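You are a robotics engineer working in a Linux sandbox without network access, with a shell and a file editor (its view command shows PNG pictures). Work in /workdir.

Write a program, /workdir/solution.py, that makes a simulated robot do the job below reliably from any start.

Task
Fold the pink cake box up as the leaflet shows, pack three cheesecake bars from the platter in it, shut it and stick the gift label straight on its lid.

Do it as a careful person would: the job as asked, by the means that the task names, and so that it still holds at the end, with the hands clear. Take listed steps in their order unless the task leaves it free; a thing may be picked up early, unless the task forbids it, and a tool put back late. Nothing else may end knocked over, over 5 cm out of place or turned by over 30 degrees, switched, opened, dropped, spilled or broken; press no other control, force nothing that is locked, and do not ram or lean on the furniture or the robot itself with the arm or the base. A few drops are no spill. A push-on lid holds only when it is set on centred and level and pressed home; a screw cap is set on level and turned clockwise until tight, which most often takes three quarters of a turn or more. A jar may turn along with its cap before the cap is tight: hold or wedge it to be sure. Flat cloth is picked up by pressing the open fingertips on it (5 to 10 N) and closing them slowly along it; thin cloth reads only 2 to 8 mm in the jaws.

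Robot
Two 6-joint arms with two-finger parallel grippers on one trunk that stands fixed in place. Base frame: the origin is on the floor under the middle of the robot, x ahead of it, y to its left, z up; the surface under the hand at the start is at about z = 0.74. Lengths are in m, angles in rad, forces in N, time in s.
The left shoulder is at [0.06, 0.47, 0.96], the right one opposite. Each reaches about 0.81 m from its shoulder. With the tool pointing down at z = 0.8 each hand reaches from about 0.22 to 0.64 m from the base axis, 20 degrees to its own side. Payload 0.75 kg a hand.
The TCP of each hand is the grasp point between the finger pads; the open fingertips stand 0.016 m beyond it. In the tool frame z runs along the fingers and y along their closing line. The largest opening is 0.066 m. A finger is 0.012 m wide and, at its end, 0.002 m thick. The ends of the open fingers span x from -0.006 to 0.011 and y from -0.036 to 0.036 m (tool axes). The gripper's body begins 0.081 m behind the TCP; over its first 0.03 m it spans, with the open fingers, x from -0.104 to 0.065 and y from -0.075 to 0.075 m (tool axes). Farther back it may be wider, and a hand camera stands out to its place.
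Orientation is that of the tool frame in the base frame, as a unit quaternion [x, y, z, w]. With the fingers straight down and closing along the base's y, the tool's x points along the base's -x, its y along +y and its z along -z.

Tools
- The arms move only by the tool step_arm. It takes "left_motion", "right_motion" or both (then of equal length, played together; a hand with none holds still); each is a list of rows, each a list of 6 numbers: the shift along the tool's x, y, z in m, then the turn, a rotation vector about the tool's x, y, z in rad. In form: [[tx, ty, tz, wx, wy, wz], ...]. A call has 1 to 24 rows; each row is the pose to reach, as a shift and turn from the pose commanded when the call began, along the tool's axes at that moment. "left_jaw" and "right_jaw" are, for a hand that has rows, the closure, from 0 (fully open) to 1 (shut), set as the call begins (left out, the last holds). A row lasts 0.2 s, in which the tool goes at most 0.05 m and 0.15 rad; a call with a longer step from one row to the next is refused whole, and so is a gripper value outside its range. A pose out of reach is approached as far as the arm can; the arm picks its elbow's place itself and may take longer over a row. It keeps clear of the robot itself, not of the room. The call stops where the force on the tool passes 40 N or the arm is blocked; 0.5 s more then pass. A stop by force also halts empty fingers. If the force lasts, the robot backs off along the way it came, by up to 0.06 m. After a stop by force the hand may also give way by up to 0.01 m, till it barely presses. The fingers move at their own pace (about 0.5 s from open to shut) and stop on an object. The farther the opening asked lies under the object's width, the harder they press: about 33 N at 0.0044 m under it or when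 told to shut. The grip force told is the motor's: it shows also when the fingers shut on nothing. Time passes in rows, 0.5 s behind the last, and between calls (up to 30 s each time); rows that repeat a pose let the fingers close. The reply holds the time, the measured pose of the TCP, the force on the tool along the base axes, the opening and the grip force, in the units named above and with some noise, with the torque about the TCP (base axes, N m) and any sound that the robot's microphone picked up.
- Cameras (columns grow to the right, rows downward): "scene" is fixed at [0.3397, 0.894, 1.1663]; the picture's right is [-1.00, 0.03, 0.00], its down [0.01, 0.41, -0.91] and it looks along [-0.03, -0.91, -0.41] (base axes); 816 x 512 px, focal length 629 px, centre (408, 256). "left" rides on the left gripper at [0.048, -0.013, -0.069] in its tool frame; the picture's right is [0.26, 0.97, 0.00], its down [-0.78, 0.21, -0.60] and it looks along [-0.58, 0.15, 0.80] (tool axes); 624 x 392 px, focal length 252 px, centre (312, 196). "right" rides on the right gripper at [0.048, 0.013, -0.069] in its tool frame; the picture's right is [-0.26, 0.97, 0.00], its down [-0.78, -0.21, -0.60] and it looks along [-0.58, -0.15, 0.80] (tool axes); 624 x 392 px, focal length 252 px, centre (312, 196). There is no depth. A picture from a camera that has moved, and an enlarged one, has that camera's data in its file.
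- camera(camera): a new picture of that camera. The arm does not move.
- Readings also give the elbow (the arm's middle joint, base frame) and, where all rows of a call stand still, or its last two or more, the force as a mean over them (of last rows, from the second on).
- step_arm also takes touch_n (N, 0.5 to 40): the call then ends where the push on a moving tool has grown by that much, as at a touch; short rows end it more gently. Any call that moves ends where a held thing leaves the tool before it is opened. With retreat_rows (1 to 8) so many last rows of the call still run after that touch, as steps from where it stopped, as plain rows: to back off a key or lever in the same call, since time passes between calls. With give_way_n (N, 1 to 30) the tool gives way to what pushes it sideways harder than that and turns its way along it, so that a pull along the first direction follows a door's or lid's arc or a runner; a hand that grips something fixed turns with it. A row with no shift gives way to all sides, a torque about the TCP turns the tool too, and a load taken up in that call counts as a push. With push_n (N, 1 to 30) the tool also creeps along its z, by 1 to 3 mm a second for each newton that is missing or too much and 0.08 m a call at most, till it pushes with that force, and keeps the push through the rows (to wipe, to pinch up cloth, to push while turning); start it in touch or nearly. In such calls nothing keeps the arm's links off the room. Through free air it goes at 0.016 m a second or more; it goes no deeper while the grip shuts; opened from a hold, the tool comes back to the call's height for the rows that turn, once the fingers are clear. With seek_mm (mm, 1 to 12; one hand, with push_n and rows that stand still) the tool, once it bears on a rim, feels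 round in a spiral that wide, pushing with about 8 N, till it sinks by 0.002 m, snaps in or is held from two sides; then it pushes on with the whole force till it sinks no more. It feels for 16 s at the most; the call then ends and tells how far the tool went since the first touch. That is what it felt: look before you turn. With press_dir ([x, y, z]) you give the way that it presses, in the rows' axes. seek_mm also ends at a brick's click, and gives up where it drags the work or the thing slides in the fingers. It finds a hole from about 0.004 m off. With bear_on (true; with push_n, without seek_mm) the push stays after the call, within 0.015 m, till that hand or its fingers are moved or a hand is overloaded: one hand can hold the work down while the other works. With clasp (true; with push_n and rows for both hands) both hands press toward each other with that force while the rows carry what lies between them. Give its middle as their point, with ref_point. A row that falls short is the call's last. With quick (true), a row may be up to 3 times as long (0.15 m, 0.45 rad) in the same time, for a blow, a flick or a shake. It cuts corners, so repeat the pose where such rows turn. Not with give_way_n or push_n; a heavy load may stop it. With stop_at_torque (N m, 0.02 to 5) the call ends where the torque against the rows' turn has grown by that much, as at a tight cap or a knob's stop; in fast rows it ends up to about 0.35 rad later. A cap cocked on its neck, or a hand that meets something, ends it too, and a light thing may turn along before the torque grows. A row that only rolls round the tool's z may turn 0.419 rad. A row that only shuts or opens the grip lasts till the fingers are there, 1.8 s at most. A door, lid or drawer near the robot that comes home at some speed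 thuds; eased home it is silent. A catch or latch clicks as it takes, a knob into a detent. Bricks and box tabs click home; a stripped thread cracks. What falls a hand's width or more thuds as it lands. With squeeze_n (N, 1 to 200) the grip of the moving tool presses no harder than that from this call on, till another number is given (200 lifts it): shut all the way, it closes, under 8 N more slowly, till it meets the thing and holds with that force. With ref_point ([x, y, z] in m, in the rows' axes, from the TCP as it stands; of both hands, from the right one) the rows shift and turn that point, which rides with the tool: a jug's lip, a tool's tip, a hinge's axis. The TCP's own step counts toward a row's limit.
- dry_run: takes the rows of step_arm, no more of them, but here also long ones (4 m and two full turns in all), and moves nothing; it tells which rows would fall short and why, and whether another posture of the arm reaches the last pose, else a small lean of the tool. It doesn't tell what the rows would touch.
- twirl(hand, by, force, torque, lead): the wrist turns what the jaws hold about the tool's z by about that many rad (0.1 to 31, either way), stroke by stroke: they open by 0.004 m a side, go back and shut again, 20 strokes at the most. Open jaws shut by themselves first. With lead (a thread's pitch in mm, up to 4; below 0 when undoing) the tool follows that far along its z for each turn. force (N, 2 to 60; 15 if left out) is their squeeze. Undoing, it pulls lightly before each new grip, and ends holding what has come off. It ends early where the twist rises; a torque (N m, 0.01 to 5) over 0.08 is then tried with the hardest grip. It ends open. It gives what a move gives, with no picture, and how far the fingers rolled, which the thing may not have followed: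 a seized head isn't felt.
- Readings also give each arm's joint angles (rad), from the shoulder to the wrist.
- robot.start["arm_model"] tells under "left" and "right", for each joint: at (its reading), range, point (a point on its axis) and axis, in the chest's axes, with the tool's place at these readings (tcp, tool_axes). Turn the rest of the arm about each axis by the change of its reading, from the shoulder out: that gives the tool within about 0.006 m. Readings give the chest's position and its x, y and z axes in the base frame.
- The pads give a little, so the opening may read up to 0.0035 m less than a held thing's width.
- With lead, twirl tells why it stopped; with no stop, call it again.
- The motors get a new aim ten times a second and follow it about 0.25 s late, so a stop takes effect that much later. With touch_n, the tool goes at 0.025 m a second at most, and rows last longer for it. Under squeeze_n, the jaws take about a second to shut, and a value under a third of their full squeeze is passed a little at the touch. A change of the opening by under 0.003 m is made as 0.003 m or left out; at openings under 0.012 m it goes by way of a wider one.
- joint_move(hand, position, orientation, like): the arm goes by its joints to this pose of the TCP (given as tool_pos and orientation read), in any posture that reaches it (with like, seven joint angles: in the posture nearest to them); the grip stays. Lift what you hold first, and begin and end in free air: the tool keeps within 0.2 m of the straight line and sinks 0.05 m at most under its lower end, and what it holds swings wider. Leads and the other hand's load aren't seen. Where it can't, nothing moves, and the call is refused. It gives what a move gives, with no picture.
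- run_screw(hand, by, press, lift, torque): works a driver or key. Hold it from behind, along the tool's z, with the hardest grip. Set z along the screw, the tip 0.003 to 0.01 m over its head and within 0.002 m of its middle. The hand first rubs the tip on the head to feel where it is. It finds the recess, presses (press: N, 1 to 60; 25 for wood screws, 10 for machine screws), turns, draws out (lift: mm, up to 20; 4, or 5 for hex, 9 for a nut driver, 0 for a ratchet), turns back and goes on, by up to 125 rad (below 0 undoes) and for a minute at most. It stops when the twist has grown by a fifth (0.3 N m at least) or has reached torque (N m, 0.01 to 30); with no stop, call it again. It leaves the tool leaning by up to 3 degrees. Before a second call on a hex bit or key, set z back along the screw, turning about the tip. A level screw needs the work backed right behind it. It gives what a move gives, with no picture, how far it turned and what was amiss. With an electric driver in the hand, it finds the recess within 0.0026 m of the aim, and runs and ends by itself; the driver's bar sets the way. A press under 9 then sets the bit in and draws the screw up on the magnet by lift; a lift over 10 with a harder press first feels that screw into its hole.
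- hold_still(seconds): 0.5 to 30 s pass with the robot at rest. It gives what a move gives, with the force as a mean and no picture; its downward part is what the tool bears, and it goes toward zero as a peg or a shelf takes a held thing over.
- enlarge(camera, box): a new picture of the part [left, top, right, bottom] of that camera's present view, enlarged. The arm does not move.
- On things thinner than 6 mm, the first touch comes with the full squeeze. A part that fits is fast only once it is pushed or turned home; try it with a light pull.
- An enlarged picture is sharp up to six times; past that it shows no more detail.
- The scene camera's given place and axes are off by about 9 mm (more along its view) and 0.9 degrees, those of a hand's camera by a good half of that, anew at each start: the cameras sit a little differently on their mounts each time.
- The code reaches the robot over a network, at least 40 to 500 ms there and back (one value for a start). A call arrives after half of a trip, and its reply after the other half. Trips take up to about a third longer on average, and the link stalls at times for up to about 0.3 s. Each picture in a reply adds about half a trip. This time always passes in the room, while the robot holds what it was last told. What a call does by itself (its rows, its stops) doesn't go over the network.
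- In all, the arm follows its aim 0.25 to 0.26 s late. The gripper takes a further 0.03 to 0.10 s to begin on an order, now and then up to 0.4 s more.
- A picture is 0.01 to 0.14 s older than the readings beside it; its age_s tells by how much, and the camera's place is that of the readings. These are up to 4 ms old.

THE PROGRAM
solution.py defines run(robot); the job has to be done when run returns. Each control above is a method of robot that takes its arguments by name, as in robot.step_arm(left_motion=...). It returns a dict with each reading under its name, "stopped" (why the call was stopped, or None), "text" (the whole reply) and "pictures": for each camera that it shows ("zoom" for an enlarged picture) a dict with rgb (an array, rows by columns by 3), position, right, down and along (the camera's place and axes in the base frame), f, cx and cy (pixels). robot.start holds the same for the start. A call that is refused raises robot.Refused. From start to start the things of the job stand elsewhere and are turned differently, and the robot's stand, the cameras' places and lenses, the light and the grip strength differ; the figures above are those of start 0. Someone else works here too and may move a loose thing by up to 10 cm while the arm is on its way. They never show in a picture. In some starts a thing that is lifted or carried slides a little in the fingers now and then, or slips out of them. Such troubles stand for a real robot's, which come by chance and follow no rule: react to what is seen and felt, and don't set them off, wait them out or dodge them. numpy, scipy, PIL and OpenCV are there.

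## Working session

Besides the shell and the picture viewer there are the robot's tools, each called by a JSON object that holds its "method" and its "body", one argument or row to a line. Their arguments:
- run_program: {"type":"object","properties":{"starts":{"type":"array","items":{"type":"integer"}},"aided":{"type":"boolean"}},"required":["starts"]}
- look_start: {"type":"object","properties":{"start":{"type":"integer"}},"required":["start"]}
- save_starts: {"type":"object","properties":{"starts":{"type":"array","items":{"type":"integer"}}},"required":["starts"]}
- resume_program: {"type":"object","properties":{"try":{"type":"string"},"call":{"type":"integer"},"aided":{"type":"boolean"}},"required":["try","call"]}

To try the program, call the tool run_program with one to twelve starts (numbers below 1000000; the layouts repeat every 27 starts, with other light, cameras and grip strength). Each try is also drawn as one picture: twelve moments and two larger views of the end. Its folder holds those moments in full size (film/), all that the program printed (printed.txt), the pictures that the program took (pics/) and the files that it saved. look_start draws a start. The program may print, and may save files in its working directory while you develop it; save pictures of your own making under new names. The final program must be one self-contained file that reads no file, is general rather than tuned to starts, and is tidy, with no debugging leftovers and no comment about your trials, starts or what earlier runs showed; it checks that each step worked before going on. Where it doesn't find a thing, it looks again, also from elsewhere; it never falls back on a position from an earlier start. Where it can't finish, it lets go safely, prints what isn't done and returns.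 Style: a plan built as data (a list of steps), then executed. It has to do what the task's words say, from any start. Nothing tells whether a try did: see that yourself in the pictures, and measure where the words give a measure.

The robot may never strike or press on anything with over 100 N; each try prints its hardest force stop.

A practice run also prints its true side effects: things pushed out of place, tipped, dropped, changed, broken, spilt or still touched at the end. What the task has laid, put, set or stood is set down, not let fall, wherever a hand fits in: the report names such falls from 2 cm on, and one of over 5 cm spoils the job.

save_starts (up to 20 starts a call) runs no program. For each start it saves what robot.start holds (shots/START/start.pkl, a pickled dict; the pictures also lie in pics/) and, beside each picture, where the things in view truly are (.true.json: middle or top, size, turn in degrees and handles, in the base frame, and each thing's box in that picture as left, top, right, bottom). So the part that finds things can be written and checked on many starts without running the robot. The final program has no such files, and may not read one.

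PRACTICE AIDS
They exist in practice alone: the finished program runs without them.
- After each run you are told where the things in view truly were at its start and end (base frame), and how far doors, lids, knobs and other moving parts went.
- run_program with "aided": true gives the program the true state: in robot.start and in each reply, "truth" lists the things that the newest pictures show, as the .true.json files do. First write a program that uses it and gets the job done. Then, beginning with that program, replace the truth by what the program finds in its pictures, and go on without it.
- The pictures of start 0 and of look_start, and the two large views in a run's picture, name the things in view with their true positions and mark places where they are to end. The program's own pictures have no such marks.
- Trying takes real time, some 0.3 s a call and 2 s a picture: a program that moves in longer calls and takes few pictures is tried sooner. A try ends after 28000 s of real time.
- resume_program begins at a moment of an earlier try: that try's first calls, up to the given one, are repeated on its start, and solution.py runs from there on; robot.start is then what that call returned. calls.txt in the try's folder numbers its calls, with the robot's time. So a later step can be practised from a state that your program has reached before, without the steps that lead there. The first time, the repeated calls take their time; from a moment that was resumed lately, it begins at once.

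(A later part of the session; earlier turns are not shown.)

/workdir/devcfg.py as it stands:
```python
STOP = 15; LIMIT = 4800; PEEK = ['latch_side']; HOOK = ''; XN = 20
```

```bash
cd /workdir && cat src/h_job.py
```

```text
class Job(Bench):
    """The skills. Each begins and ends with the hands free; s is -1 for the left side and 1 for the right."""

    def __init__(self, api):
        super().__init__(api)
        self.beyond = dict.fromkeys(SIDE, 0.0)  # how far above a side wall's upper crease its top is pinched, mm
        self.latched = dict.fromkeys(SIDE, 0)  # how often a side wall was pressed home; with a click it counts twice
        self.labelled = False

    def rock(self, arm, hinge, out, length, mount, start, top):
        """Raise a panel from one angle to another: stand one finger on its crease, draw the other against its
        edge, and tip the hand. A panel that is already raised may also ride up that finger."""
        bot, press = self.bot, 22
        upright = self.on(1, (*hinge, CARD), (0, 0), mount)
        out = self.way(*out)
        axis = np.cross(out, UP)

        def tipped(pivot, angle, width=None):
            R = turn(axis * np.radians(angle)) @ upright[:3, :3]
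            return straddle(pose(pivot - R @ TIP, R), out, (width or arm.width / MM) + 2)

        foot = apply(upright, TIP) + (length * cosd(min(start, 30)) - 63) * MM * out
        bot.swing(arm, raised(tipped(foot, -2, 66), 60), jaw=66)
        self.glance(arm)
        bot.settle(arm, raised(tipped(foot, -2, 66), 8))
        bot.go(arm, tipped(foot, -2, 66))
        bot.go(arm, arm.goal, arm.goal, push=-press * UP)
        bot.go(arm, *[arm.goal] * 6, jaw=0 if start < 8 else 38, squeeze_n=12)
        if arm.width < 0.045 and start < 8:
            raise Trouble('the finger slid over the edge of the card')
        pivot, angle = np.r_[apply(straddle(arm.pose, -out, arm.width / MM + 2), TIP)[:2], foot[2]], 0
        for _ in range(4):
            ridden = 0 if start < 8 else np.degrees(np.arccos(min(arm.width / MM / length, cosd(start))))
            more = np.clip(min(top - ridden, 50) - angle, 0, 14)
            if more > 2:
                path = arm.within_reach([tipped(pivot, angle + t * more) for t in np.linspace(0, 1, 4)])
                bot.go(arm, *path, push=-0.7 * press * UP)
                angle += more * (len(path) - 1) / 3
        bot.wait(3)
        bot.go(arm, tipped(pivot, 0.75 * angle), tipped(pivot, 0.5 * angle))
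        bot.go(arm, raised(arm.goal, 3), arm.goal, arm.goal, push=0, jaw=66, squeeze_n=200)
        bot.go(arm, pose(0.06 * (UP + 0.2 * out)) @ arm.goal)

    def rock_front(self):
        self.rock(self.bot.left, (-58, -56.5), (0, -1), 63, (1, 0), self.box.angles['front'], 80)

    def rock_side(self, s):
        self.rock(self.hands(s)[0], (s * 163.2, -10), (s, 0), 61, (0, -1), self.box.angles[f'{SIDE[s]} inner'], 45)

    def flap(self, s, panel, angles, x, y, slant, off=0):
        """A hand that reaches in from the side to pinch a panel at a point, with the box folded to these angles."""
        R = axes((-s * cosd(slant), -sind(slant), 0), (s * sind(slant), -cosd(slant), 0))
        return self.box.folded(angles).frames()[panel] @ pose(np.array([s * x, y, CARD / 2 + off]) * MM - R @ TIP, R)

    def back_ear(self, s, angle, wall, off=0):
        ear = f'{SIDE[s]} back ear'
        return self.flap(s, ear, {ear: angle, 'back': wall}, 107, 92.5, 36, off)

    def seesaw(self):
        """Press the raised front wall down so that the rest of the blank rises, and pinch the left back ear."""
        bot, (left, right), front = self.bot, self.bot.arms, self.box.angles['front']
        tilted = lambda tilt: about(apply(self.box.frame, [0, -56.5 * MM, 0]), self.way(1, 0), tilt)
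        finger = lambda y, z: self.on(1, (30, y, z), (20, 27), (-1, 0))
        y, z, ear = -56.5 - 45 * cosd(front), 45 * sind(front), self.back_ear(-1, 20, 0)
        bot.swing(left, raised(drawn_back(tilted(25) @ ear, 90), 110), True)
        bot.go(left, raised(drawn_back(tilted(25) @ ear, 80), 40), jaw=66)
        bot.swing(right, finger(y - 3, z + 48), jaw=0)
        self.glance(right)
        bot.go(right, finger(y, z + 10))
        bot.go(right, finger(y / 3 - 68, 0.75 * z), finger(-102, 5), step=0.008, push=-6 * UP)
        views = [self.view('left'), self.view('scene')]
        tilt = max(range(50), key=lambda tilt: sum(
            view.overlap(apply(tilted(tilt), self.box.folded({'front': tilt}).edges()[0])) for view in views))
        if tilt < 9:
            raise Trouble('the blank did not rise')
        grip = tilted(max(tilt, 20)) @ ear
        bot.settle(left, drawn_back(grip, 60))
        bot.go(left, grip, step=0.015)
        self.pinch(left)
        bot.go(right, self.on(1, (30, -100, 50), (20, 5), (-1, 0)), self.on(1, (200, -70, 150), (20, 5), (-1, 0)), push=0)

    def fold_back_wall(self):
        """Swing the back wall far over by its ear and press it farther, since it springs back by a third."""
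        bot, (left, right) = self.bot, self.bot.arms
        ear = lambda wall: self.back_ear(-1, np.clip((90 - wall) / 2, -22, 28), wall)
        finger = lambda *tip: self.on(1, tip, (12, 10), (1, 0))
        behind = lambda wall: finger(45, 56.5 + 50 * cosd(wall), 3 + 50 * sind(wall))
        if self.box.angles['back'] < 30:
            self.seesaw()
            bot.go(left, ear(45), step=0.01)
            start = 60
        else:
            start = self.box.angles['back']
            self.take_back_ear(-1)
        bot.go(left, *map(ear, np.linspace(start, 140, 9)), push=-6 * UP, step=0.01)
        bot.swing(right, finger(200, 40, 120), jaw=0)
        bot.go(right, finger(60, 40, 90))
        bot.settle(right, raised(behind(136), 15))
        bot.go(right, behind(136), behind(140))
        bot.go(left, left.goal, left.goal, jaw=36, push=0)
        bot.go(right, behind(147), behind(154), step=0.005, push=-12 * UP)
        bot.wait(6)
        bot.go(right, behind(147), behind(138), step=0.005, push=-3 * UP)
        bot.go(left, *[left.goal] * 5, jaw=0, push=-4 * UP)
        bot.go(right, raised(behind(138), 20), finger(60, 40, 90), finger(220, 0, 140), push=0)
        bot.go(left, ear(130), ear(120), ear(108), self.back_ear(-1, -3, 92), push=-3 * UP)
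        bot.go(left, left.goal, left.goal, jaw=30, push=0)
        bot.go(left, raised(drawn_back(left.goal, 70), 20))

    def take_back_ear(self, s):
        """Come at an ear from the front, where there is room, so that the far finger draws it on; gives its angle."""
        bot, arm, angle = self.bot, self.hands(s)[0], self.box.angles[f'{SIDE[s]} back ear']
        grip = self.back_ear(s, max(angle, 40), self.box.angles['back'])
        astride = self.back_ear(s, max(angle, 40), self.box.angles['back'], min(0, 18 - 51 * sind(40 - angle)))
        bot.swing(arm, raised(drawn_back(astride, 90), 70), True)
        bot.settle(arm, drawn_back(astride, 60), jaw=66 if angle < 30 else 40)
        bot.go(arm, drawn_back(astride, 4), grip, step=0.012)
        bot.go(arm, grip, jaw=24)
        self.pinch(arm)
        return max(angle, 40)

    def turn_ear(self, arm, ear, start, top):
        """Turn a pinched ear so far over that it springs back to square, and open the jaws there."""
        self.bot.go(arm, *arm.within_reach([ear(angle) for angle in (*np.linspace(start, 135, 10), *range(138, top + 1, 3))]))
        self.bot.wait(8)
        self.bot.go(arm, ear(130), ear(120), ear(107), ear(94))
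        self.bot.go(arm, arm.goal, arm.goal, jaw=24)

    def fold_back_ear(self, s):
        bot, (arm, other) = self.bot, self.hands(s)
        ear = lambda angle: self.back_ear(s, angle, 90)
        self.hold(other, self.handle(-s), 22)
        self.turn_ear(arm, ear, self.take_back_ear(s), 144)
        bot.go(arm, raised(drawn_back(ear(88), 30), 20), raised(drawn_back(ear(85), 70), 50))
        self.park(s)
        self.let_go(other, 120)

    def fold_front_wall(self):
        """Push the front wall far over with a fingertip."""
        bot, (left, right) = self.bot, self.bot.arms
        finger = lambda y, z, lean: self.on(1, (35, y, z), (-15, lean), (0, -1))
        arc = lambda angle, radius, lean: finger(-56.5 - radius * cosd(angle), 1 + radius * sind(angle), lean)
        self.hold(right, self.on(1, (145, 0, 3), (18, 0), (1, 0)), 25)
        bot.swing(left, finger(-125, 100, 5), jaw=0)
        bot.go(left, finger(-124, 16, 5))
        bot.go(left, arc(25, 58, 5), arc(40, 52, 0), arc(55, 50, -5), arc(70, 50, -10),
               *[arc(angle, 52, -12) for angle in range(85, 161, 15)], step=0.008, push=-4 * UP)
        bot.wait(12)
        bot.go(left, *[arc(angle, 52, -12) for angle in (130, 110, 90, 70)], arc(65, 60, -10), arc(75, 110, -10), step=0.015, push=0)
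        self.park(-1)
        self.let_go(right, 120)

    def fold_front_ear(self, s):
        """Pinch an ear from above and turn it. At the end the box swivels the other way, which spares the wrist."""
        bot, (arm, other) = self.bot, self.hands(s)
        start = max(self.box.angles[f'{SIDE[s]} front ear'], 0)

        def ear(angle):
            swivel = about(apply(self.handle(-s), TIP), UP, -s * max(0, angle - 120) / 4)
            return swivel @ self.on(s, (90 + 34 * cosd(angle), -57.5 + 34 * sind(angle), 42), (0, 0), (-cosd(angle), -sind(angle)))

        self.hold(other, self.handle(-s), 22)
        bot.swing(arm, raised(ear(start), 58), jaw=36)
        bot.settle(arm, raised(ear(start), 33))
        bot.go(arm, ear(start))
        self.pinch(arm)
        self.turn_ear(arm, ear, start, 150)
        bot.go(arm, raised(ear(90), 68))
        self.park(s)
        self.let_go(other, 120)

    def across(self, s, x, y, z, lean, width=0):
        """A hand whose jaws open across a side wall, with its outer fingertip at a point."""
        return straddle(self.on(s, (x, y, z), lean), self.way(-s, 0), width)

    def hold_floor(self, s):
        self.hold(self.hands(s)[0], self.on(s, (50, -22, 3), (4, 0), (1, 0)), 24, high=110)

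    def crease_side(self, s):
        """Swing a side wall up by its raised end, then pinch it at its top and bend that over."""
        bot, (arm, other) = self.bot, self.hands(s)
        finger = lambda x, z, width: self.across(s, x, -8, z, (0, 0), width)

        def wall(angle, lean, radius=63.1, beyond=None):
            beyond = self.beyond[s] if beyond is None else beyond
            return self.across(s, 93.2 + radius * cosd(angle) + beyond * sind(lean), -8,
                               CARD / 2 + radius * sind(angle) + beyond * cosd(lean), (lean, 0))

        self.hold_floor(-s)
        if self.box.angles[f'{SIDE[s]} outer'] < 25:
            bot.swing(arm, finger(230, 90, 40), jaw=40)
            bot.settle(arm, finger(230, 8, 40))
            bot.go(arm, *[finger(x, z, 40) for x, z in ((219, 9), (211, 22), (199, 34), (183, 42), (170, 42))], step=0.008)
            bot.go(arm, *[finger(166, 42, 0)] * 5, jaw=0, squeeze_n=200)
            bot.go(arm, *[wall(angle, 0, 70, 40) for angle in range(10, 91, 10)], step=0.012)
            bot.wait(3)
            bot.go(arm, wall(70, 10, 70, 40), wall(55, 15, 70, 40))
            bot.go(arm, arm.goal, arm.goal, jaw=56)
        else:  # pinched too low the top stayed straight, too high the next crease bent instead
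            self.beyond[s] += 3 if self.box.angles[f'{SIDE[s]} top'] < 9 else -3
            bot.swing(arm, wall(48, 15, 70, 90), jaw=56)
        bot.settle(arm, wall(48, 15))
        bot.insist(arm, wall(56, 15), wall(68, 15), jaw=20, along=self.way(s * cosd(68), 0) + UP * sind(68), most=4, within=0.7)
        self.pinch(arm)
        bot.go(arm, wall(60, 0), wall(55, -10), wall(45, -20), wall(35, -28), wall(27, -28), step=0.008, push=0)
        bot.wait(4)
        bot.go(arm, wall(36, -22), wall(44, -15))
        bot.go(arm, arm.goal, arm.goal, jaw=30)
        bot.go(arm, wall(44, -15, beyond=80))
        self.park(s)
        self.let_go(other, 110)

    def latch_side(self, s):
        """Roll a side wall over the ears between the jaws, squeeze it, and press its tabs into the floor."""
        bot, (arm, other), inward = self.bot, self.hands(s), self.way(-s, 0)
        finger = lambda x, z, lean, width: self.across(s, x, -22, z, (lean, max(0, 8 - lean / 2)), width)
        self.hold_floor(-s)
        bot.heard = ''
        bot.swing(arm, finger(240, 110, 30, 64), True, jaw=64)
        bot.settle(arm, finger(205, 56, 33, 64))
        bot.go(arm, finger(150, 46, 33, 64), finger(125, 42, 33, 64), step=0.008, push=2 * inward)
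        bot.go(arm, finger(110, 44, 33, 64), step=0.008)
        bot.go(arm, finger(110, 46, 35, 50))
        bot.go(arm, arm.goal, jaw=50)
        for z, lean in ((48, 35), (46, 26), (43, 18), (39, 10)):
            bot.insist(arm, finger(97, z, lean, 50), along=inward, step=0.005)
        for width, z in ((41, 39), (32, 36), (23, 33)):
            bot.go(arm, finger(96, z, 2, width))
            bot.insist(arm, arm.goal, arm.goal, jaw=width, along=inward)
        self.folds.update({f'{SIDE[s]} outer': 51, f'{SIDE[s]} top': 45, f'{SIDE[s]} inner': 58})  # should it spring back
        for z in (42, 50):  # tabs that catch on the floor come free when the fingers rise
            bot.go(arm, finger(90.3, z, 1, 0), jaw=0, squeeze_n=XN, push=0, step=0.002)
            if arm.width < 11 * MM:
                break
        self.check_jaws(arm, 6, 11)
        for z in (30, 20, 10, 0):
            bot.go(arm, finger(90.3, z, 1, 0), step=0.002)
        bot.go(arm, finger(90.3, self.where(arm)[2], 2, 0))
        bot.go(arm, arm.goal, jaw=30, squeeze_n=200)
        bot.go(arm, raised(arm.goal, 80))
        self.park(s)
        top = self.on(s, (87.5, -8, 67), (3, -8), (1, 0))
        self.hover(arm, top)
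        for force in (0, 12, 24):
            bot.go(arm, top, top, push=-force * UP)
        self.let_go(arm, 40)
        self.park(s)
        self.let_go(other, 110)
        self.latched[s] += 1 + ('click' in bot.heard)

    def bars_packed(self):
        """How many bars lie in the box, from the width of the red that the hands' cameras see there."""
        spots = apply(self.box.frame, plane(slice(-84, 85, 2), slice(-54, 55, 2), 28) * MM)
        red = np.max([sample(view.red, view.project(spots)) for view in self.views[1:]], axis=0)
        return round(2 * (red.mean(1) > 0.25).sum() / BAR[1])

    def pack(self, x):
        """Take the nearest bar by its sides and set it down in the box."""
        bot, left = self.bot, self.bot.left
        grip = lambda bar, z: bar @ pose([0, -8 * MM, TABLE + z * MM - bar[2, 3]], axes((0, sind(10), -cosd(10)), (0, 1, 0))) @ pose(-TIP)
        inside = lambda x, y, z: grip(self.box.frame @ pose(np.array([x, y, 0]) * MM), 10 + z)
        check_hold = lambda: self.check_jaws(left, BAR[1] - 6, BAR[1] + 6)

        def awkwardness(bar):
            q, miss = left.chain.posture(grip(bar, 15))
            return 1000 * miss + 9 * (abs(q[5]) > 2.7) + q[5]

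        if x == 0:
            self.make_way()
        bar = min(self.seek_bars(self.box, 3 - self.bars_packed()), key=lambda bar: norm(bar[:2, 3] - self.box.place[:2]))
        bot.swing(left, grip(min((bar @ flat(0, 0, 0, yaw) for yaw in (90, -90)), key=awkwardness), 100), jaw=66)
        bot.settle(left, raised(left.goal, -10))
        bar = self.find_again(left, BAR_PATTERN, bar, 'bar')
        bar = min((bar @ flat(0, 0, 0, yaw) for yaw in (90, -90)), key=lambda bar: norm(grip(bar, 90) - left.goal))
        bot.settle(left, grip(bar, 50))
        bot.go(left, grip(bar, 15), step=0.015)
        bot.go(left, *[left.goal] * 4, jaw=0, squeeze_n=4.5)
        try:
            check_hold()
            bot.go(left, grip(bar, 30), step=0.008)
            check_hold()
            beside = self.box.frame @ pose([-0.27, -0.01, 0])
            roll = np.degrees(left.chain.posture(inside(-270, -10, 45))[0][5] - left.q[5])
            sweep = roll + wrap(yaw_of(beside) - yaw_of(bar) - roll)
            bot.go(left, grip(bar, 55), step=0.015)
            bot.go(left, *[grip(flat(*blend(bar, beside, t)[:3, 3], yaw_of(bar) + t * sweep), 55) for t in np.linspace(0, 1, 7)[1:]])
            check_hold()
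            bot.go(left, inside(-170, -10, 80), step=0.02)
            if self.has_moved(left):
                self.look(sides=(1,))
            bot.settle(left, inside(x, 2, 80), step=0.02)
            bot.settle(left, inside(x, 3, 35), step=0.015)
            bot.go(left, inside(x, 3, 1), step=0.008)
        except (Trouble, bot.api.Refused):
            if left.width > 0.02:
                bot.go(left, raised(left.goal, 12 - (left.tip[2] - TABLE) / MM), step=0.008, touch_n=8)
            raise
        bot.go(left, left.goal, left.goal, jaw=46, squeeze_n=200)
        bot.go(left, inside(x, 3, 30), inside(x, -5, 90), inside(-120, -30, 110), step=0.015)

    def find_again(self, arm, pattern, frame, name):
        """A thing's frame as the hand that is about to take it sees it."""
        for found in find(self.view(arm.name), pattern._replace(least=0.55), frame, 25, range(-10, 11, 5)):
            return found
        raise Trouble(f'the {name} has been moved')

    def make_way(self):
        """Open the jaws between two bars to slide them apart."""
        bot, left = self.bot, self.bot.left
        between = self.on(1, (0, -8, 12), (0, -10))
        self.hover(left, raised(between, 18), 100)
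        bot.go(left, between, step=0.008)
        for width in (15, 26, 36):
            bot.go(left, left.goal, left.goal, jaw=width)
        bot.go(left, raised(between, 85), self.on(1, (-120, -35, 120), (0, -10)))

    def fold_tuck(self):
        bot, (left, right) = self.bot, self.bot.arms
        tuck = lambda angle: self.flap(1, 'tuck', {'tuck': angle}, 60, 264, 20)
        start = self.box.angles['tuck']
        self.hold(left, self.handle(-1), 22)
        bot.swing(right, drawn_back(tuck(start), 90), True, jaw=40)
        bot.settle(right, drawn_back(tuck(start), 50))
        bot.go(right, tuck(start), step=0.015)
        self.pinch(right)
        bot.go(right, *map(tuck, np.linspace(start, 120, 9)))
        bot.go(right, tuck(100), tuck(80), tuck(72))
        bot.go(right, right.goal, jaw=30)
        bot.go(right, drawn_back(tuck(72), 90))
        self.park(1)
        self.let_go(left, 40)

    def fold_wing(self, s):
        """A wing has to be turned some way before it can be squeezed against the lid."""
        (self.turn_wing if self.box.angles[f'{SIDE[s]} wing'] < 42 else self.squeeze_wing)(s)

    def turn_wing(self, s):
        bot, (arm, other), name = self.bot, self.hands(s), f'{SIDE[s]} wing'
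        wing = lambda angle: self.flap(s, name, {name: angle}, 115, 182, 20)
        start = self.box.angles[name]
        self.hold(other, self.handle(-s), 24)
        bot.swing(arm, drawn_back(wing(0), 90), True, jaw=40)
        bot.settle(arm, drawn_back(wing(start), 45))
        bot.go(arm, wing(start), step=0.015)
        self.pinch(arm)
        bot.go(arm, *map(wing, np.linspace(start, 108, 7)))
        bot.wait(5)
        bot.go(arm, wing(85), wing(63))
        bot.go(arm, arm.goal, jaw=30)
        bot.go(arm, drawn_back(wing(63), 50), drawn_back(wing(35), 70))
        self.park(s)
        self.let_go(other, 40)

    def squeeze_wing(self, s):
        """With the front wall clamped, push the wing on with one finger and squeeze it toward the other, behind the lid."""
        bot, (arm, other), inward = self.bot, self.hands(s), self.way(-s, 0)
        clamp = lambda x, y, z: self.on(-s, (x, y, z), (10, 0), (1, 0))
        astride = lambda x, width, behind: self.flap(s, 'lid', {}, x, 180, 22, width / 2 - behind)
        bot.swing(other, clamp(70, -85, 100), jaw=30)
        self.glance(other)
        bot.settle(other, clamp(35, -56.5, 78))
        bot.go(other, clamp(35, -56.5, 42), step=0.015)
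        self.pinch(other)
        bot.go(other, other.goal, push=-24 * UP)
        bot.swing(arm, astride(190, 37, 12), True, jaw=37)
        bot.settle(arm, astride(150, 37, 12))
        bot.go(arm, astride(110, 37, 12), astride(82, 37, 12), step=0.01, push=3 * inward)
        bot.insist(arm, astride(66, 37, 12), along=inward, step=0.01, within=2)
        bot.insist(arm, astride(52, 37, 10), along=inward, step=0.01, within=2)
        bot.go(arm, *[astride(50, 22, 3)] * 6, jaw=0, squeeze_n=9, push=0)
        bot.go(arm, astride(50, 30, 4), jaw=30, squeeze_n=200)
        bot.go(arm, astride(56, 40, 5), jaw=42)
        bot.go(arm, astride(70, 44, 5), astride(100, 44, 5), astride(150, 44, 5), step=0.008)
        self.park(s)
        bot.go(other, other.goal, push=0)
        bot.go(other, other.goal, jaw=30)
        bot.go(other, clamp(35, -56.5, 76), clamp(70, -85, 100))

    def shut(self):
        """Bend the tuck with one finger, lower the lid with both between the jaws, and press it home."""
        bot, (left, right), backward = self.bot, self.bot.arms, self.way(0, 1)
        finger = lambda y, z, lean: self.on(1, (35, y, z), (15, lean), (-1, 0))
        start, bent = self.box.angles['lid'], self.box.angles['tuck']
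        steep = np.clip(start, 0, 35)

        def on_tuck(lid, tuck, width):
            frame = Box(0, 0, 0, {'back': 90, 'lid': lid, 'tuck': tuck}).frames()['tuck']
            return straddle(finger(*(apply(frame, [0, 264 * MM, 0]) - TABLE * UP)[1:] / MM, -max(steep, lid - 35)), backward, width)

        self.hold(left, self.handle(-1), 18)
        bot.swing(right, raised(on_tuck(start, bent, 52), 40), jaw=52)
        bot.settle(right, raised(on_tuck(start, bent, 52), 18))
        start = min(start, 45)
        bot.go(right, on_tuck(start, max(bent, 90), 52), on_tuck(start, 117, 52), step=0.008, push=-5 * UP)
        for lid, tuck, width in ((8, 122, 42), (16, 128, 35), (24, 135, 30)):
            bot.go(right, on_tuck(max(lid, start), tuck, width), jaw=width, step=0.006, push=-2 * backward - 4 * UP)
        for lid in (35, 45, 55, 65, 73):
            bot.go(right, on_tuck(max(lid, start), 135, 30), step=0.006, push=-backward - 2 * UP)
        _, y, z = apply(inv(self.box.frame) @ straddle(right.pose, backward, 30), TIP) / MM
        for drop, lean, width in ((2, -26, 39), (4, -15, 52), (5, 0, 60)):
            bot.go(right, straddle(finger(y, z - drop, lean), -backward, width), jaw=width, push=-4 * UP)
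        bot.go(right, finger(-42, 66, 0), step=0.005)
        bot.go(right, right.goal, right.goal, push=-12 * UP)
        self.let_go(right, 50)
        self.park(1)
        self.let_go(left)

    def peel_label(self):
        """Turn up the end of the label that stands out from its feeder with one finger, pinch it and peel it off."""
        bot, right = self.bot, self.bot.right
        label = self.seek_label()
        for down in np.linspace(np.interp(label[0, 3], (0.3, 0.4), (78, 50)), 78, 8):  # steeper near the robot's stand
            postures = [right.chain.posture(on_label(label, y, z, down))[0] for y, z in ((-80, 60), (-30, 0), (0, 110))]
            if all(q[4] > 0.33 and abs(q[5]) < 2.3 for q in postures):
                break
        width = min(21 / cosd(down), 66)
        depth = 0.65 * width * cosd(down)
        under = lambda y, z=-depth: straddle(on_label(label, y, z, down), label[:3, 1], width)
        bot.swing(right, raised(drawn_back(under(-45), 50), 50), jaw=width)
        bot.settle(right, drawn_back(under(-45), 70))
        label = self.find_again(right, LABEL_PATTERN, label, 'label')
        bot.settle(right, drawn_back(under(-53), 25))
        bot.settle(right, under(-53), step=0.01)
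        bot.insist(right, under(-40), along=label[:3, 1], most=1.5, within=2, step=0.005)
        bot.go(right, under(-37, 1), step=0.004, push=0)
        bot.settle(right, on_label(label, -15 - 15 * cosd(down), 15 * sind(down), down), jaw=26)
        bot.go(right, *[right.goal] * 4, jaw=0, squeeze_n=200)
        bot.go(right, *[on_label(label, y, z, down) for y, z in ((-16, 40), (-5, 70), (0, 110))], step=0.005)

    def label_over_lid(self, frames):
        """How the label lies in whichever of these frames it fits best, as the left hand sees it from above, or None."""
        self.bot.swing(self.bot.left, self.on(1, (-30, 20, 190), (-30, 0), (-1, 0)), jaw=66)
        view = self.view('left')
        found = [(score, inv(frame) @ label) for frame in frames
                 for score, label in peaks(view, LABEL_PATTERN, frame, 26, range(-20, 21, 2), 1)[:1]]
        return max(found, key=lambda peak: peak[0])[1] if found else None

    def stick_label(self):
        """Lay the label on the lid, far end first, hold it down while the right hand lets go, and dab it on."""
        bot, (left, right) = self.bot, self.bot.arms
        self.peel_label()
        if self.has_moved(left):
            self.look(sides=(-1,))
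        self.checked = True
        goal = self.box.frame @ pose(np.array([20, 0, 66]) * MM)
        bot.swing(right, on_label(goal, -25, 120, 25))
        bot.settle(right, on_label(goal, -22, 60, 25))
        hanging = lambda droop: goal @ pose([0, -0.022, 0.06], turn([-np.radians(droop), 0, 0])) @ pose([0, 0.031, 0])
        held = self.label_over_lid([hanging(droop) for droop in range(20, 45, 6)])
        aim = goal if held is None else goal @ inv(held)
        bot.settle(right, on_label(aim, -22, 55, 25))
        bot.go(right, on_label(aim, -22, 38, 25), on_label(aim, -27, 22, 28), on_label(aim, -30, 9, 35), step=0.004)
        self.hold(left, self.on(1, (15, 22, 68), (-30, 0), (-1, 0)), 10)
        bot.go(right, right.goal, right.goal, jaw=12)
        bot.go(right, on_label(aim, -45, 6, 35), on_label(goal, -64, 6, 35), step=0.004, push=self.way(0, -3))
        bot.go(right, on_label(goal, -64, 60, 40), push=0)
        self.park(1)
        self.let_go(left, 12)
        for y in (37, 7, -7, -22, -37):
            spot = self.on(1, (20, y, 66), (-10, 0), (-1, 0))
            bot.go(left, raised(spot, 12), spot, step=0.008)
            bot.go(left, spot, push=-6 * UP)
            bot.go(left, raised(spot, 12), push=0)
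        bot.go(left, raised(left.goal, 70))
        stuck = self.label_over_lid([goal])
        self.labelled = stuck is not None and abs(yaw_of(stuck)) < 10
```

```bash
cd /workdir && cat src/i_plan.py src/dev.py
```

```text
# Where a step wants the box: at best, and from and to (x, y, yaw); and points near it (mm) that the hands pass.
Need = namedtuple('Need', 'best low high hands')
FRONT_FREE = Need((0.365, 0.05, -95), (0.32, 0.035, -124), (0.372, 0.08, -88), [(-32, -188, 80), (-84, -188, 80), (141, -92, 40)])
SIDE_FREE = {s: Need((0.36, 0, -90), (0.315, -0.05, -96), (0.38, 0.04, -84), [(s * 262, -35, 40), (s * 262, 15, 40), (s * 275, -35, 80), (s * 275, 15, 80), (s * 215, 70, 80)]) for s in SIDE}
SEESAW = Need((0.35, 0.035, -90), (0.325, -0.04, -92), (0.365, 0.04, -80), [(-200, 100, 40), (-240, 60, 40), (-250, 150, 60)])
BESIDE = {s: [(s * 245, 8, 40), (s * 235, -55, 40), (s * 282, -25, 65), (s * 255, -75, 65), (s * 225, 75, 75)] for s in SIDE}
LEFT_EAR = Need((0.348, 0.035, -94), (0.341, 0.005, -97), (0.356, 0.06, -93), BESIDE[-1])
RIGHT_EAR = Need((0.348, 0, -90), (0.34, -0.05, -90), (0.356, 0.02, -86), BESIDE[1])
UPRIGHT = Need((0.348, 0, -90), (0.336, -0.03, -92), (0.364, 0.03, -88), [(0, 0, 0)])
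FRONT_EARS = {s: UPRIGHT._replace(low=(0.336, -0.03, -91 - s), high=(0.364, 0.03, -89 - s)) for s in SIDE}
SHUT = Need((0.41, 0.02, -90), (0.39, 0.012, -95), (0.42, 0.05, -85), [(0, 0, 0)])

# A step: its skill and where that wants the box, the angles that it should leave the creases at, the least angles
# that will do, and any other test of its result.
Step = namedtuple('Step', 'title skill args need folds least test', defaults=({}, {}, lambda job: True))


def side_steps(s, n):
    return [Step(f'crease the {n} wall', Job.crease_side, (s,), UPRIGHT._replace(hands=SIDE_FREE[s].hands),
                 {f'{n} outer': 43, f'{n} top': 42, f'{n} inner': 22}, {f'{n} outer': 30, f'{n} top': 30}),
            Step(f'latch the {n} wall', Job.latch_side, (s,), UPRIGHT,
                 {f'{n} {part}': 90 for part in ('outer', 'top', 'inner', 'front ear', 'back ear')}, {f'{n} outer': 80},
                 lambda job: job.latched[s] >= 2)]


PLAN = [
    Step('find the blank', Job.survey, (), None, test=lambda job: job.box is not None),
    Step('raise the front wall', Job.rock_front, (), FRONT_FREE, {'front': 27}, {'front': 18}),
    Step('raise the front wall more', Job.rock_front, (), FRONT_FREE, {'front': 46}, {'front': 38}),
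    *[Step(f'raise the {n} end', Job.rock_side, (s,), SIDE_FREE[s], {f'{n} inner': 22}, {f'{n} inner': 15}) for s, n in SIDE.items()],
    Step('fold the back wall', Job.fold_back_wall, (), SEESAW, {'back': 89, 'left back ear': -10, 'right back ear': -20}, {'back': 80}),
    Step('fold the left back ear', Job.fold_back_ear, (-1,), LEFT_EAR, {'left back ear': 85}, {'left back ear': 70, 'lid': -45}),
    Step('fold the right back ear', Job.fold_back_ear, (1,), RIGHT_EAR, {'right back ear': 83}, {'right back ear': 65, 'lid': -45}),
    Step('fold the front wall', Job.fold_front_wall, (), UPRIGHT, {'front': 89, 'left front ear': -16, 'right front ear': -16}, {'front': 78}),
    *[Step(f'fold the {n} front ear', Job.fold_front_ear, (s,), FRONT_EARS[s], {f'{n} front ear': 86}, {f'{n} front ear': 68})
      for s, n in SIDE.items()],
    *side_steps(-1, 'left'),
    *side_steps(1, 'right'),
    Step('pack the first bar', Job.pack, (-28,), UPRIGHT, test=lambda job: job.bars_packed() >= 1),
    Step('pack the second bar', Job.pack, (28,), UPRIGHT, test=lambda job: job.bars_packed() >= 2),
    Step('pack the third bar', Job.pack, (0,), UPRIGHT, test=lambda job: job.bars_packed() >= 3),
    Step('fold the tuck', Job.fold_tuck, (), UPRIGHT, {'tuck': 59}, {'tuck': 45}),
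    *[Step(f'turn the {n} wing', Job.fold_wing, (s,), UPRIGHT, {f'{n} wing': 54}, {f'{n} wing': 42}) for s, n in SIDE.items()],
    *[Step(f'fold the {n} wing', Job.fold_wing, (s,), UPRIGHT, {f'{n} wing': 83}, {f'{n} wing': 70}) for s, n in SIDE.items()],
    Step('shut the lid', Job.shut, (), UPRIGHT, {'lid': 90, 'tuck': 90, 'left wing': 90, 'right wing': 90}, {'lid': 84}),
    Step('stick the label on', Job.stick_label, (), SHUT, test=lambda job: job.labelled),
]
TRIES = 4


def is_done(job, step):
    return step.test(job) and all(job.box.angles[name] >= angle for name, angle in step.least.items())


def carry_out(job, step):
    """Try a step till its result is seen."""
    for _ in range(TRIES):
        if is_done(job, step):
            return
        try:
            if step.need:
                job.bring(step.need)
            step.skill(job, *step.args)
            smooth = True
        except (Trouble, job.bot.api.Refused) as trouble:
            print(f'{step.title}: {trouble}')
            job.withdraw()
            smooth = False
        if job.box:
            job.look(step.folds, step.least, smooth)
    if not is_done(job, step):
        raise Trouble(f'it did not work in {TRIES} tries')


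def run(robot):
    job = Job(robot)
    for number, step in enumerate(PLAN):
        try:
            carry_out(job, step)
        except (Trouble, robot.Refused) as trouble:
            job.withdraw()
            print(f'{step.title}: {trouble}\nNot done:', ', '.join(step.title for step in PLAN[number:]))
            return
    print('The box is folded, packed, shut and labelled.')

# ---------------- dev harness
import pickle, os, glob, sys, time, traceback
np.set_printoptions(suppress=True, legacy='1.25', linewidth=200)
exec(open('/workdir/devcfg.py').read())
TR = {}; THINGS = {}; N = [0]; LOG = open('log.txt', 'w', buffering=1)
def log(*a): print(*a, file=LOG)
def both(*a): print(*a)
def tname(n): return n[14:].replace(' wall top', ' top').replace(' wall', '').replace(' lid wing', ' wing').replace(' flap', '')
def soak(r):
    t = r.get('truth')
    if t is None: return
    t = t['things'] if isinstance(t, dict) else t
    THINGS['bars'] = [x for x in t if x['name'] == 'cheesecake bar'] or THINGS.get('bars')
    for x in t:
        THINGS[x['name']] = x
        if 'now' in x and x['name'].startswith('pink'): TR[tname(x['name'])] = x['now']
def where():
    f = sys._getframe(2); names = []
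    while f and len(names) < 2:
        if f.f_code.co_name not in ('go', 'swing', 'settle', 'move', 'insist', 'aim', 'anchor', 'play', 'wait', '<lambda>', '<listcomp>', 'view', 'g'): names.append(f'{f.f_code.co_name}:{f.f_lineno}')
        f = f.f_back
    return '<'.join(names)
class Proxy:
    def __init__(s, r): s._r = r; s.start = r.start; s.Refused = r.Refused; soak(r.start); s.job = None; s.time = 0; s.pending = None
    def __getattr__(s, k):
        f = getattr(s._r, k)
        def g(**kw):
            N[0] += 1; r = f(**kw); soak(r); s.__dict__['last'] = r
            if 'time_s' in r: s.__dict__['time'] = r['time_s']
            m = [l[:200] for l in r.get('text', '').split('\n') if l.strip() and not re.match('(left_|right_|chest |time_s|truth|picture|Picture|scene|left:|right:|left joints allow|right joints allow)', l)]
            j = s.job; o = ''
            if j and j.box and k in ('step_arm', 'hold_still'):
                for a in j.bot.arms:
                    if a.name + '_motion' in kw or k == 'hold_still' and a.push.any():
                        a.read(r); o += f' {a.name[0].upper()}{j.where(a).round(1)} F{(a.force @ j.box.frame[:3, :3]).round().astype(int)} w{a.width / MM:.1f}'
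            log(f'  {N[0]} {k[:4]} {where()}{o}', *(m[:3] if k != 'camera' else [kw['camera']]))
            if PEEK and k in ('step_arm', 'hold_still') and any(p in where() for p in PEEK):
                N[0] += 1; soak(s._r.camera(camera='scene')); log('      ', state(1))
            return r
        return g
SHORT = lambda k: ''.join(w[0] for w in k.split()).upper() if k != 'lid' else 'lid'
def state(d=0):
    b = THINGS.get('pink cake box')
    return ' '.join(f'{SHORT(k)}={TR[k]:.{d}f}' for k in CREASES if abs(TR.get(k, 0)) > 1.5) + (f" | {b['centre'][0]:.3f} {b['centre'][1]:.3f} {b['yaw']:.0f} tilt {b['tilt']}" if b else '')
def versus(box):
    b = THINGS.get('pink cake box')
    if not b: return ' '.join(f'{SHORT(k)}={v:.0f}' for k, v in box.angles.items() if abs(v) > 4) + f' | {box.place.round(3)}'
    d = (box.place - [*b['centre'][:2], b['yaw']]) * [1000, 1000, 1]; d[2] = wrap(d[2])
    return f'err {d.round(1)} ' + ' '.join(f'{SHORT(k)}{box.angles[k] - TR[k]:+.0f}' for k in CREASES if k in TR and abs(box.angles[k] - TR[k]) > 4)
LAST = {}
_measure = measure
def measure(*a, **k):
    r = _measure(*a, **k); LAST.setdefault('m', []).append('%.0f/%.2f' % (r[0], r[2])); return r
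def spy(cls, name, after):
    f = getattr(cls, name)
    def g(self, *a, **k):
        t = time.process_time()
        try: r = None; r = f(self, *a, **k); return r
        finally: after(self, r, time.process_time() - t, *a)
    setattr(cls, name, g)
def saw(job, r, t, *a):
    log(f'LOOK {N[0]} {" ".join(LAST.pop("m", []))} cpu {t:.1f}', versus(job.box), '||', state())
    pickle.dump((job.box.place, job.box.angles, job.folds, a, dict(TR), THINGS.get('pink cake box'), {n: (c.errors(), c.white) for n, c in job.cameras.items()}, [a.q for a in job.bot.arms]), open(f'look{N[0]:04d}.pkl', 'wb'))
spy(Bench, 'look', saw)
spy(Bench, 'seek_label', lambda job, r, t: log('LABEL', r is not None and (r[:2, 3].round(3), round(yaw_of(r), 1)), [THINGS.get('gift label', {}).get(k) for k in ('centre', 'yaw')]))
spy(Bench, 'seek_bars', lambda job, r, t, *a: log('BARS', r and [(b[:2, 3].round(3), round(yaw_of(b))) for b in r], [(b['centre'], b['yaw']) for b in THINGS.get('bars') or []]))
def overlid(job, r, t, *a):
    l = THINGS.get('gift label', {}); b = THINGS.get('pink cake box', {})
    if l: log('LABELBOX', (apply(inv(job.box.frame), l['centre']) / MM).round(1), round(l['yaw'] - job.box.place[2], 1))
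    log('OVERLID', r is not None and (r[:3, 3].round(4), round(yaw_of(r), 1)), [l.get(k) for k in ('centre', 'yaw', 'tilt')], 'box', job.box.place.round(4), b.get('centre'), b.get('yaw'))
spy(Job, 'label_over_lid', overlid)
spy(Job, 'find_again', lambda job, r, t, *a: log('AGAIN', r is not None and (r[:3, 3].round(4), round(yaw_of(r), 1)), a[2][:3, 3].round(4), round(yaw_of(a[2]), 1)))
spy(Bench, 'note_height', lambda job, r, t, *a: log('LIFT', a[0].name, round(a[0].lift / MM, 1)))
spy(Room, 'note_leaflet', lambda room, r, t, f: log('LEAFLET', f[0, 3].round(3), round(yaw_of(f))))
spy(Room, 'station', lambda room, r, t, *a: r is not None and log('STATION', a[0].place.round(3), '->', r.round(3)))
spy(Room, 'grips', lambda room, r, t, *a: log('GRIPS', r[0][:, :2].round().tolist(), r[1], 'of', len(a[1])))
def key(r): return '/workdir/ck/%.2f_%.4f_%.4f.pkl' % (r['time_s'], r['left_tool_pos'][0], r['right_tool_pos'][0])
class Pick(pickle.Pickler):
    def persistent_id(s, o):
        if isinstance(o, Proxy): return 'api'
        if isinstance(o, View): return 'view'
        if isinstance(o, type) and globals().get(o.__name__) is o and o.__module__ == Job.__module__: return 'class ' + o.__name__
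def checkpoint(job, i):
    api = job.bot.api; job.bot.wait(0.5)
    Pick(open(key(api.last), 'wb')).dump((i, N[0], job, THINGS, TR))
    log(f'== call {N[0]} t={api.time:.0f} next {i}:{PLAN[i].title if i < len(PLAN) else "end"} | {state()}')
_print = print
def print(*a, **k):
    _print(*a, **k)
    if 'file' not in k: _print('PRINT', *a, file=LOG)
def run(robot):
    try: run_(robot)
    except Exception: log(traceback.format_exc()); print('CRASH', traceback.format_exc().strip().split(chr(10))[-1])
def run_(robot):
    api = Proxy(robot); first = 0; t0 = time.time()
    if robot.start['time_s'] > 0.2:
        num = lambda f: np.array(list(map(float, os.path.basename(f)[:-4].split('_'))))
        c = min(glob.glob('/workdir/ck/*.pkl'), key=lambda f: np.abs(num(f) - num(key(robot.start))) @ (1, 1000, 1000))
        class U(pickle.Unpickler):
            def persistent_load(s, k): return api if k == 'api' else None if k == 'view' else globals()[k[6:]]
        first, N[0], job, th, tr = U(open(c, 'rb')).load(); log('resume', c, key(robot.start))
        THINGS.update(th); TR.update(tr); soak(robot.start); api.job = job
        for a in job.bot.arms: a.read(robot.start); a.__dict__.setdefault('anchored', True)
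        job.look(); exec(HOOK, globals(), {'job': job})
    else:
        job = api.job = Job(api)
    for i, step in enumerate(PLAN):
        if i < first: continue
        if i > first: checkpoint(job, i)
        if i >= STOP or time.time() - t0 > LIMIT:
            exec(globals().get('AFTER', ''), globals(), {'job': job}); break
        try: carry_out(job, step)
        except (Trouble, robot.Refused) as e: both('FAILED', i, step.title, e); job.withdraw(); break
    else: i = len(PLAN); checkpoint(job, i)
    both(f'END step {i} t={api.time:.0f} real {time.time() - t0:.0f} |', state())
_state = state
def state(d=0):
    l = THINGS.get('gift label')
    return _state(d) + (f" || label {l['centre']} {l['yaw']} {l['tilt']}" if d and l else '')
```

```bash
cd /workdir && cat src/a_kin.py src/b_arm.py
```

```text
import re
from collections import namedtuple

import cv2
import numpy as np
from scipy.ndimage import gaussian_filter1d, maximum_filter, minimum_filter
from scipy.spatial.transform import Rotation

MM = 0.001
UP = np.array([0.0, 0.0, 1.0])
inv = np.linalg.inv
norm = np.linalg.norm


def unit(v):
    return np.asarray(v, float) / norm(v)


def turn(vector):
    """Rotation matrix of a rotation vector."""
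    return cv2.Rodrigues(np.asarray(vector, float))[0]


def turn_of(R):
    """Rotation vector of a rotation matrix."""
    return Rotation.from_matrix(R).as_rotvec()


def pose(p=(0, 0, 0), R=np.eye(3)):
    T = np.eye(4)
    T[:3, :3], T[:3, 3] = R, p
    return T


def apply(T, points):
    return np.asarray(points, float) @ T[:3, :3].T + T[:3, 3]


def about(point, axis, degrees):
    """The motion that turns about a line."""
    R = turn(np.asarray(axis, float) * np.radians(degrees))
    return pose(np.asarray(point, float) - R @ point, R)


def blend(A, B, t):
    R = A[:3, :3] @ turn(t * turn_of(A[:3, :3].T @ B[:3, :3]))
    return pose(A[:3, 3] + t * (B[:3, 3] - A[:3, 3]), R)


def axes(z, x):
    """Right-handed axes with this z and an x as near as can be to the given one."""
    z = unit(z)
    x = unit(np.asarray(x, float) - z * np.dot(x, z))
    return np.column_stack([x, np.cross(z, x), z])


def cosd(a):
    return np.cos(np.radians(a))


def sind(a):
    return np.sin(np.radians(a))


def wrap(degrees, period=360):
    return (degrees + period / 2) % period - period / 2


JOINTS = [0, 1, 3, 4, 5, 6]


class Chain:
    """Kinematics of one arm."""

    def __init__(self, model, chest):
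        self.at = np.array(model['at'])[JOINTS]
        self.range = np.array(model['range'])[JOINTS]
        self.points = apply(chest, np.array(model['point'])[JOINTS])
        self.axes = np.array([unit(chest[:3, :3] @ model['axis'][j]) for j in JOINTS])
        R = Rotation.from_matrix(np.array(model['tool_axes']).T).as_matrix()
        self.tool = chest @ pose(model['tcp'], R)

    def forward(self, q):
        """Tool pose and Jacobian."""
        T, points, lines = np.eye(4), [], []
        for p, a, angle in zip(self.points, self.axes, q - self.at):
            points.append(apply(T, p))
            lines.append(T[:3, :3] @ a)
            R = turn(a * angle)
            T = T @ pose(p - R @ p, R)
        T = T @ self.tool
        lines = np.array(lines)
        return T, np.vstack([np.cross(lines, T[:3, 3] - points).T, lines.T])

    def fk(self, q):
        return self.forward(q)[0]

    def ik(self, goal, q, free=False):
        """Joint angles near q for a pose, and by how much they miss it."""
        for _ in range(40):
            T, J = self.forward(q)
            miss = np.r_[goal[:3, 3] - T[:3, 3], turn_of(goal[:3, :3] @ T[:3, :3].T)]
            if np.abs(miss).max() < 1e-5:
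                break
            step = np.linalg.solve(J.T @ J + 1e-5 * np.eye(6), J.T @ miss)
            q = q + step * min(1, 0.4 / np.abs(step).max())
            q = q if free else np.clip(q, *self.range.T)
        return q, norm(miss[:3]) + 0.1 * norm(miss[3:])

    def place(self, point, q):
        """The same wrist angles, with the first three joints set to bring the tool to a point."""
        for _ in range(12):
            T, J = self.forward(q)
            A = J[:3, :3]
            q = q + np.r_[np.linalg.solve(A.T @ A + 1e-3 * np.eye(3), A.T @ (point - T[:3, 3])), 0, 0, 0]
        return np.clip(q, *self.range.T)

    def stages(self, start, q_start, end, q_end):
        """Joint angles that take the tool along a line while the wrist goes evenly from one posture to another."""
        count = int(np.ceil(max(norm(end - start) / 0.08, np.abs(q_end - q_start)[3:].max() / 0.5) - 1e-6))
        return [self.place(start + t * (end - start), q_start + t * (q_end - q_start)) for t in np.linspace(0, 1, count + 1)[1:]]

    def posture(self, goal, flipped=False):
        """Joint angles for a pose with the elbow up and the wrist bent down, or else turned over."""
        out = goal[:3, 3] - 0.2 * goal[:3, 2] - self.points[1]
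        q = np.array([np.arctan2(out[1], out[0]) * self.axes[0, 2], 0.4, 1.2, 0, 1.4, 0])
        T, J = self.forward(q)
        level = turn(np.cross(goal[:3, 2], T[:3, 2])) @ goal[:3, 0]
        q[5] = np.arctan2(level @ T[:3, 1], level @ T[:3, 0]) * (J[3:, 5] @ T[:3, 2])
        q = self.ik(goal, q, free=True)[0]
        if flipped:
            q[3:] = q[3] + np.pi, -q[4], q[5] + np.pi
        return self.ik(goal, np.clip(wrap(q, 2 * np.pi), *self.range.T))


TIP = np.array([0.004, 0.0, 0.016])                  # middle of the fingertips, tool frame
STIFFNESS = np.array([80, 250, 220, 70, 103, 12.0])  # of the joints, N m / rad
DEAD_BAND = np.radians([0.3, 0.62, 0.4, 0.12, 0.1, 0.3])
SAG = np.radians([0, 1.8, 1.5, 0, 0, 0])             # per metre of lever


class Trouble(Exception):
    """A step did not go as it should."""


class Arm:
    """One arm. `offset` corrects its joint readings and `lift` its height; `push` is a force that it is to exert."""

    def __init__(self, name, start):
        self.name = name
        chest = pose(start['chest position'], np.array(start['chest axes']).T)
        self.chain = Chain(start['arm_model'][name], chest)
        self.offset, self.bias, self.heading = np.zeros(6), np.zeros(6), np.zeros(6)
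        self.read(start)
        self.lift, self.command, self.anchored = 0, self.raw, False
        self.rest()

    def read(self, reply):
        get = lambda key: np.array(reply[f'{self.name}_{key}'])
        self.raw = pose(get('tool_pos'), Rotation.from_quat(get('orientation')).as_matrix())
        self.q = get('joint angles')[JOINTS]
        J, lever = self.levers(self.q)
        torques = J.T @ np.r_[get('ft_force'), get('ft_torque')]
        trust = 1 / (STIFFNESS * DEAD_BAND + 0.1)
        self.force = np.linalg.lstsq(lever.T * trust[:, None], torques * trust, rcond=None)[0]
        self.width = float(get('gripper_width'))

    def levers(self, q):
        """Jacobians of the tool and of the fingertips."""
        T, J = self.chain.forward(q)
        return J, J[:3] + np.cross(J[3:].T, T[:3, :3] @ TIP).T

    def rest(self):
        """Take the place where the arm stands as its goal."""
        self.goal, self.q_goal = self.pose, self.q
        self.push = self.pushed = np.zeros(3)

    @property
    def pose(self):
        return pose(UP * self.lift) @ self.chain.fk(self.q + self.offset) @ inv(self.chain.fk(self.q)) @ self.raw

    @property
    def tip(self):
        return apply(self.pose, TIP)

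    def within_reach(self, path):
        """As much of a path as the joints allow with some play left."""
        q = self.q_goal + self.offset
        for count, T in enumerate(path):
            q, miss = self.chain.ik(T, q)
            if count and (miss > MM or np.abs(self.chain.range.T - q + self.offset).min() < 0.04):
                return path[:count]
        return path

    def lead(self, path):
        """Commands that lead the soft joints along a path of true poses."""
        q, heading, commands = self.q_goal, self.heading, []
        for T, push in zip(path, np.linspace(self.pushed, self.push, len(path) + 1)[1:]):
            true, miss = self.chain.ik(pose(-UP * self.lift) @ T, q + self.offset)
            if miss > 0.004:
                raise Trouble(f'the {self.name} arm cannot reach {T[:3, 3].round(3)}')
            heading = np.clip(heading + (true - self.offset - q) / np.radians(0.15), -1, 1)
            q = true - self.offset
            J, lever = self.levers(q)
            ahead = heading * DEAD_BAND + SAG * J[2] + lever.T @ push / STIFFNESS
            commands.append(self.chain.fk(q + ahead + self.bias))
        return commands, q, heading


def subdivide(paths, step, angle):
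    """Cut paths of equal length into common short rows; their first poses are left out."""
    rows = {arm: [] for arm in paths}
    for legs in zip(*(zip(path, path[1:]) for path in paths.values())):
        size = max(max(norm(B[:3, 3] - A[:3, 3]) / step, norm(turn_of(A[:3, :3].T @ B[:3, :3])) / angle)
                   for A, B in legs)
        count = max(1, int(np.ceil(size - 1e-6)))
        for arm, (A, B) in zip(paths, legs):
            rows[arm] += [blend(A, B, (i + 1) / count) for i in range(count)]
    return rows


class Robot:
    """Both arms, moved in true poses."""

    def __init__(self, api):
        self.api = api
        self.left, self.right = Arm('left', api.start), Arm('right', api.start)
        self.arms = (self.left, self.right)
        self.heard = ''

    def note(self, reply):
        for arm in self.arms:
            arm.read(reply)
        self.heard += ' '.join(line for line in reply['text'].split('\n') if line.startswith('heard'))
        return reply

    def aim(self, arm, T, q):
        """Go to a pose by the joints, which also makes it the robot's commanded pose."""
        self.note(self.api.joint_move(hand=arm.name, position=T[:3, 3].tolist(), like=np.insert(q, 2, 0).tolist(),
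                                      orientation=Rotation.from_matrix(T[:3, :3]).as_quat().tolist()))
        arm.command, arm.anchored = T, True

    def anchor(self, arm):
        """Make the commanded pose known, by one that leaves the arm where it stands."""
        try:
            self.aim(arm, pose(UP * 5 * MM) @ arm.raw, arm.q)
        except self.api.Refused:
            arm.command, arm.anchored = arm.raw, False

    def wait(self, seconds):
        self.note(self.api.hold_still(seconds=seconds))

    def play(self, rows, jaws, options):
        """Send one call of rows; tell how many of them were played and what stopped them."""
        call = dict(options)
        for arm in rows:
            steps = [inv(arm.command) @ T for T in rows[arm]]
            call[arm.name + '_motion'] = [np.r_[T[:3, 3], turn_of(T[:3, :3])].tolist() for T in steps]
            if arm in jaws:
                call[arm.name + '_jaw'] = float(np.clip(1 - jaws[arm] / 66, 0, 1))
        reply = self.note(self.api.step_arm(**call))
        stop = reply['stopped'] or ('out of reach' if 'out of reach' in reply['text'] else None)
        for arm in rows:
            arm.command = rows[arm][-1]
            if stop:
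                self.anchor(arm)
        for arm in self.arms:
            if reply['stopped'] and arm not in rows:  # a stop also takes back the command of the idle arm
                former = arm.command
                self.anchor(arm)
                self.play(subdivide({arm: [arm.command, former]}, 0.048, 0.145), {}, {})
        return stop

    def move(self, paths, jaws={}, step=0.03, learn=False, **options):
        """Play paths of equal length together, in rows of at most `step` metres."""
        paths = subdivide({arm: [arm.goal, *path] for arm, path in paths.items()}, step, 0.13)
        plans = {arm: arm.lead(path) for arm, path in paths.items()}
        rest, slips = {arm: plans[arm][0] for arm in paths}, 0
        while any(rest.values()):
            rows = subdivide({arm: [arm.command, *rest[arm]] for arm in paths}, 0.048, 0.145)
            stop = self.play({arm: rows[arm][:24] for arm in rows}, jaws, options)
            done = 24
            if stop and 'left the tool' in stop and slips < 4:
                done, slips = int(re.search(r'row (\d+)', stop).group(1)) - 1, slips + 1
            elif stop:
                for arm in rows:
                    arm.rest()
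                raise Trouble(f'a move fell short: {stop}')
            rest = {arm: rows[arm][done:] for arm in rows}
        for arm, (_, q, heading) in plans.items():
            arm.goal, arm.q_goal, arm.heading, arm.pushed = paths[arm][-1], q, heading, arm.push
            if learn:
                arm.bias += 0.7 * np.clip(q - arm.q, -0.02, 0.02)

    def go(self, arm, *path, jaw=None, push=None, **options):
        """Move one arm; `jaw` is the opening in mm, `push` the force to build up on the way."""
        if push is not None:
            arm.push = push * np.ones(3)
        self.move({arm: list(path)}, {} if jaw is None else {arm: jaw}, **options)

    def settle(self, arm, *path, **options):
        """Move through free air and take up what the arm falls short by."""
        self.go(arm, *path, learn=True, **options)
        for _ in range(2):
            if norm(arm.tip - apply(arm.goal, TIP)) > 1.5 * MM:
                self.go(arm, arm.goal, learn=True)

    def insist(self, arm, *path, along, most=8, within=1.0, **options):
        """Move against a spring, and push as hard as it takes to get there in one direction."""
        self.go(arm, *path, **options)
        for _ in range(3):
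            short = (apply(arm.goal, TIP) - arm.tip) @ along
            if abs(short) < within * MM:
                break
            give = ((along @ arm.levers(arm.q)[1]) ** 2 / STIFFNESS).sum()
            force = arm.push @ along
            self.go(arm, arm.goal, push=arm.push + along * (np.clip(force + 0.8 * short / give, -most, most) - force))

    def swing(self, arm, goal, flipped=False, jaw=None):
        """Go straight to a pose, with any large turn of the wrist made at the higher end, as its ranges allow."""
        q, miss = arm.chain.posture(goal, flipped)
        if miss > 0.004:
            raise Trouble(f'the {arm.name} arm cannot reach {goal[:3, 3].round(3)}')
        if not arm.anchored:
            self.anchor(arm)
        here, start, end = arm.q_goal + arm.offset, arm.goal[:3, 3], goal[:3, 3]
        high = start if start[2] > end[2] else end
        if here[4] * q[4] < 0:
            self.go(arm, arm.goal, *map(arm.chain.fk, arm.chain.stages(start, here, high, here)), step=0.04)
            for stage in arm.chain.stages(high, here, high, q):
                self.aim(arm, arm.chain.fk(stage - arm.offset), stage - arm.offset)
                arm.rest()
            legs = [(high, q, end, q)]
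        elif np.abs(q - here)[3:].max() > 0.9:
            legs = [(start, here, high, here), (high, here, high, q), (high, q, end, q)]
        else:
            legs = [(start, here, end, q)]
        path = [arm.chain.fk(stage) for leg in legs for stage in arm.chain.stages(*leg)]
        self.go(arm, *path[:-1], goal, jaw=jaw, step=0.04)
```

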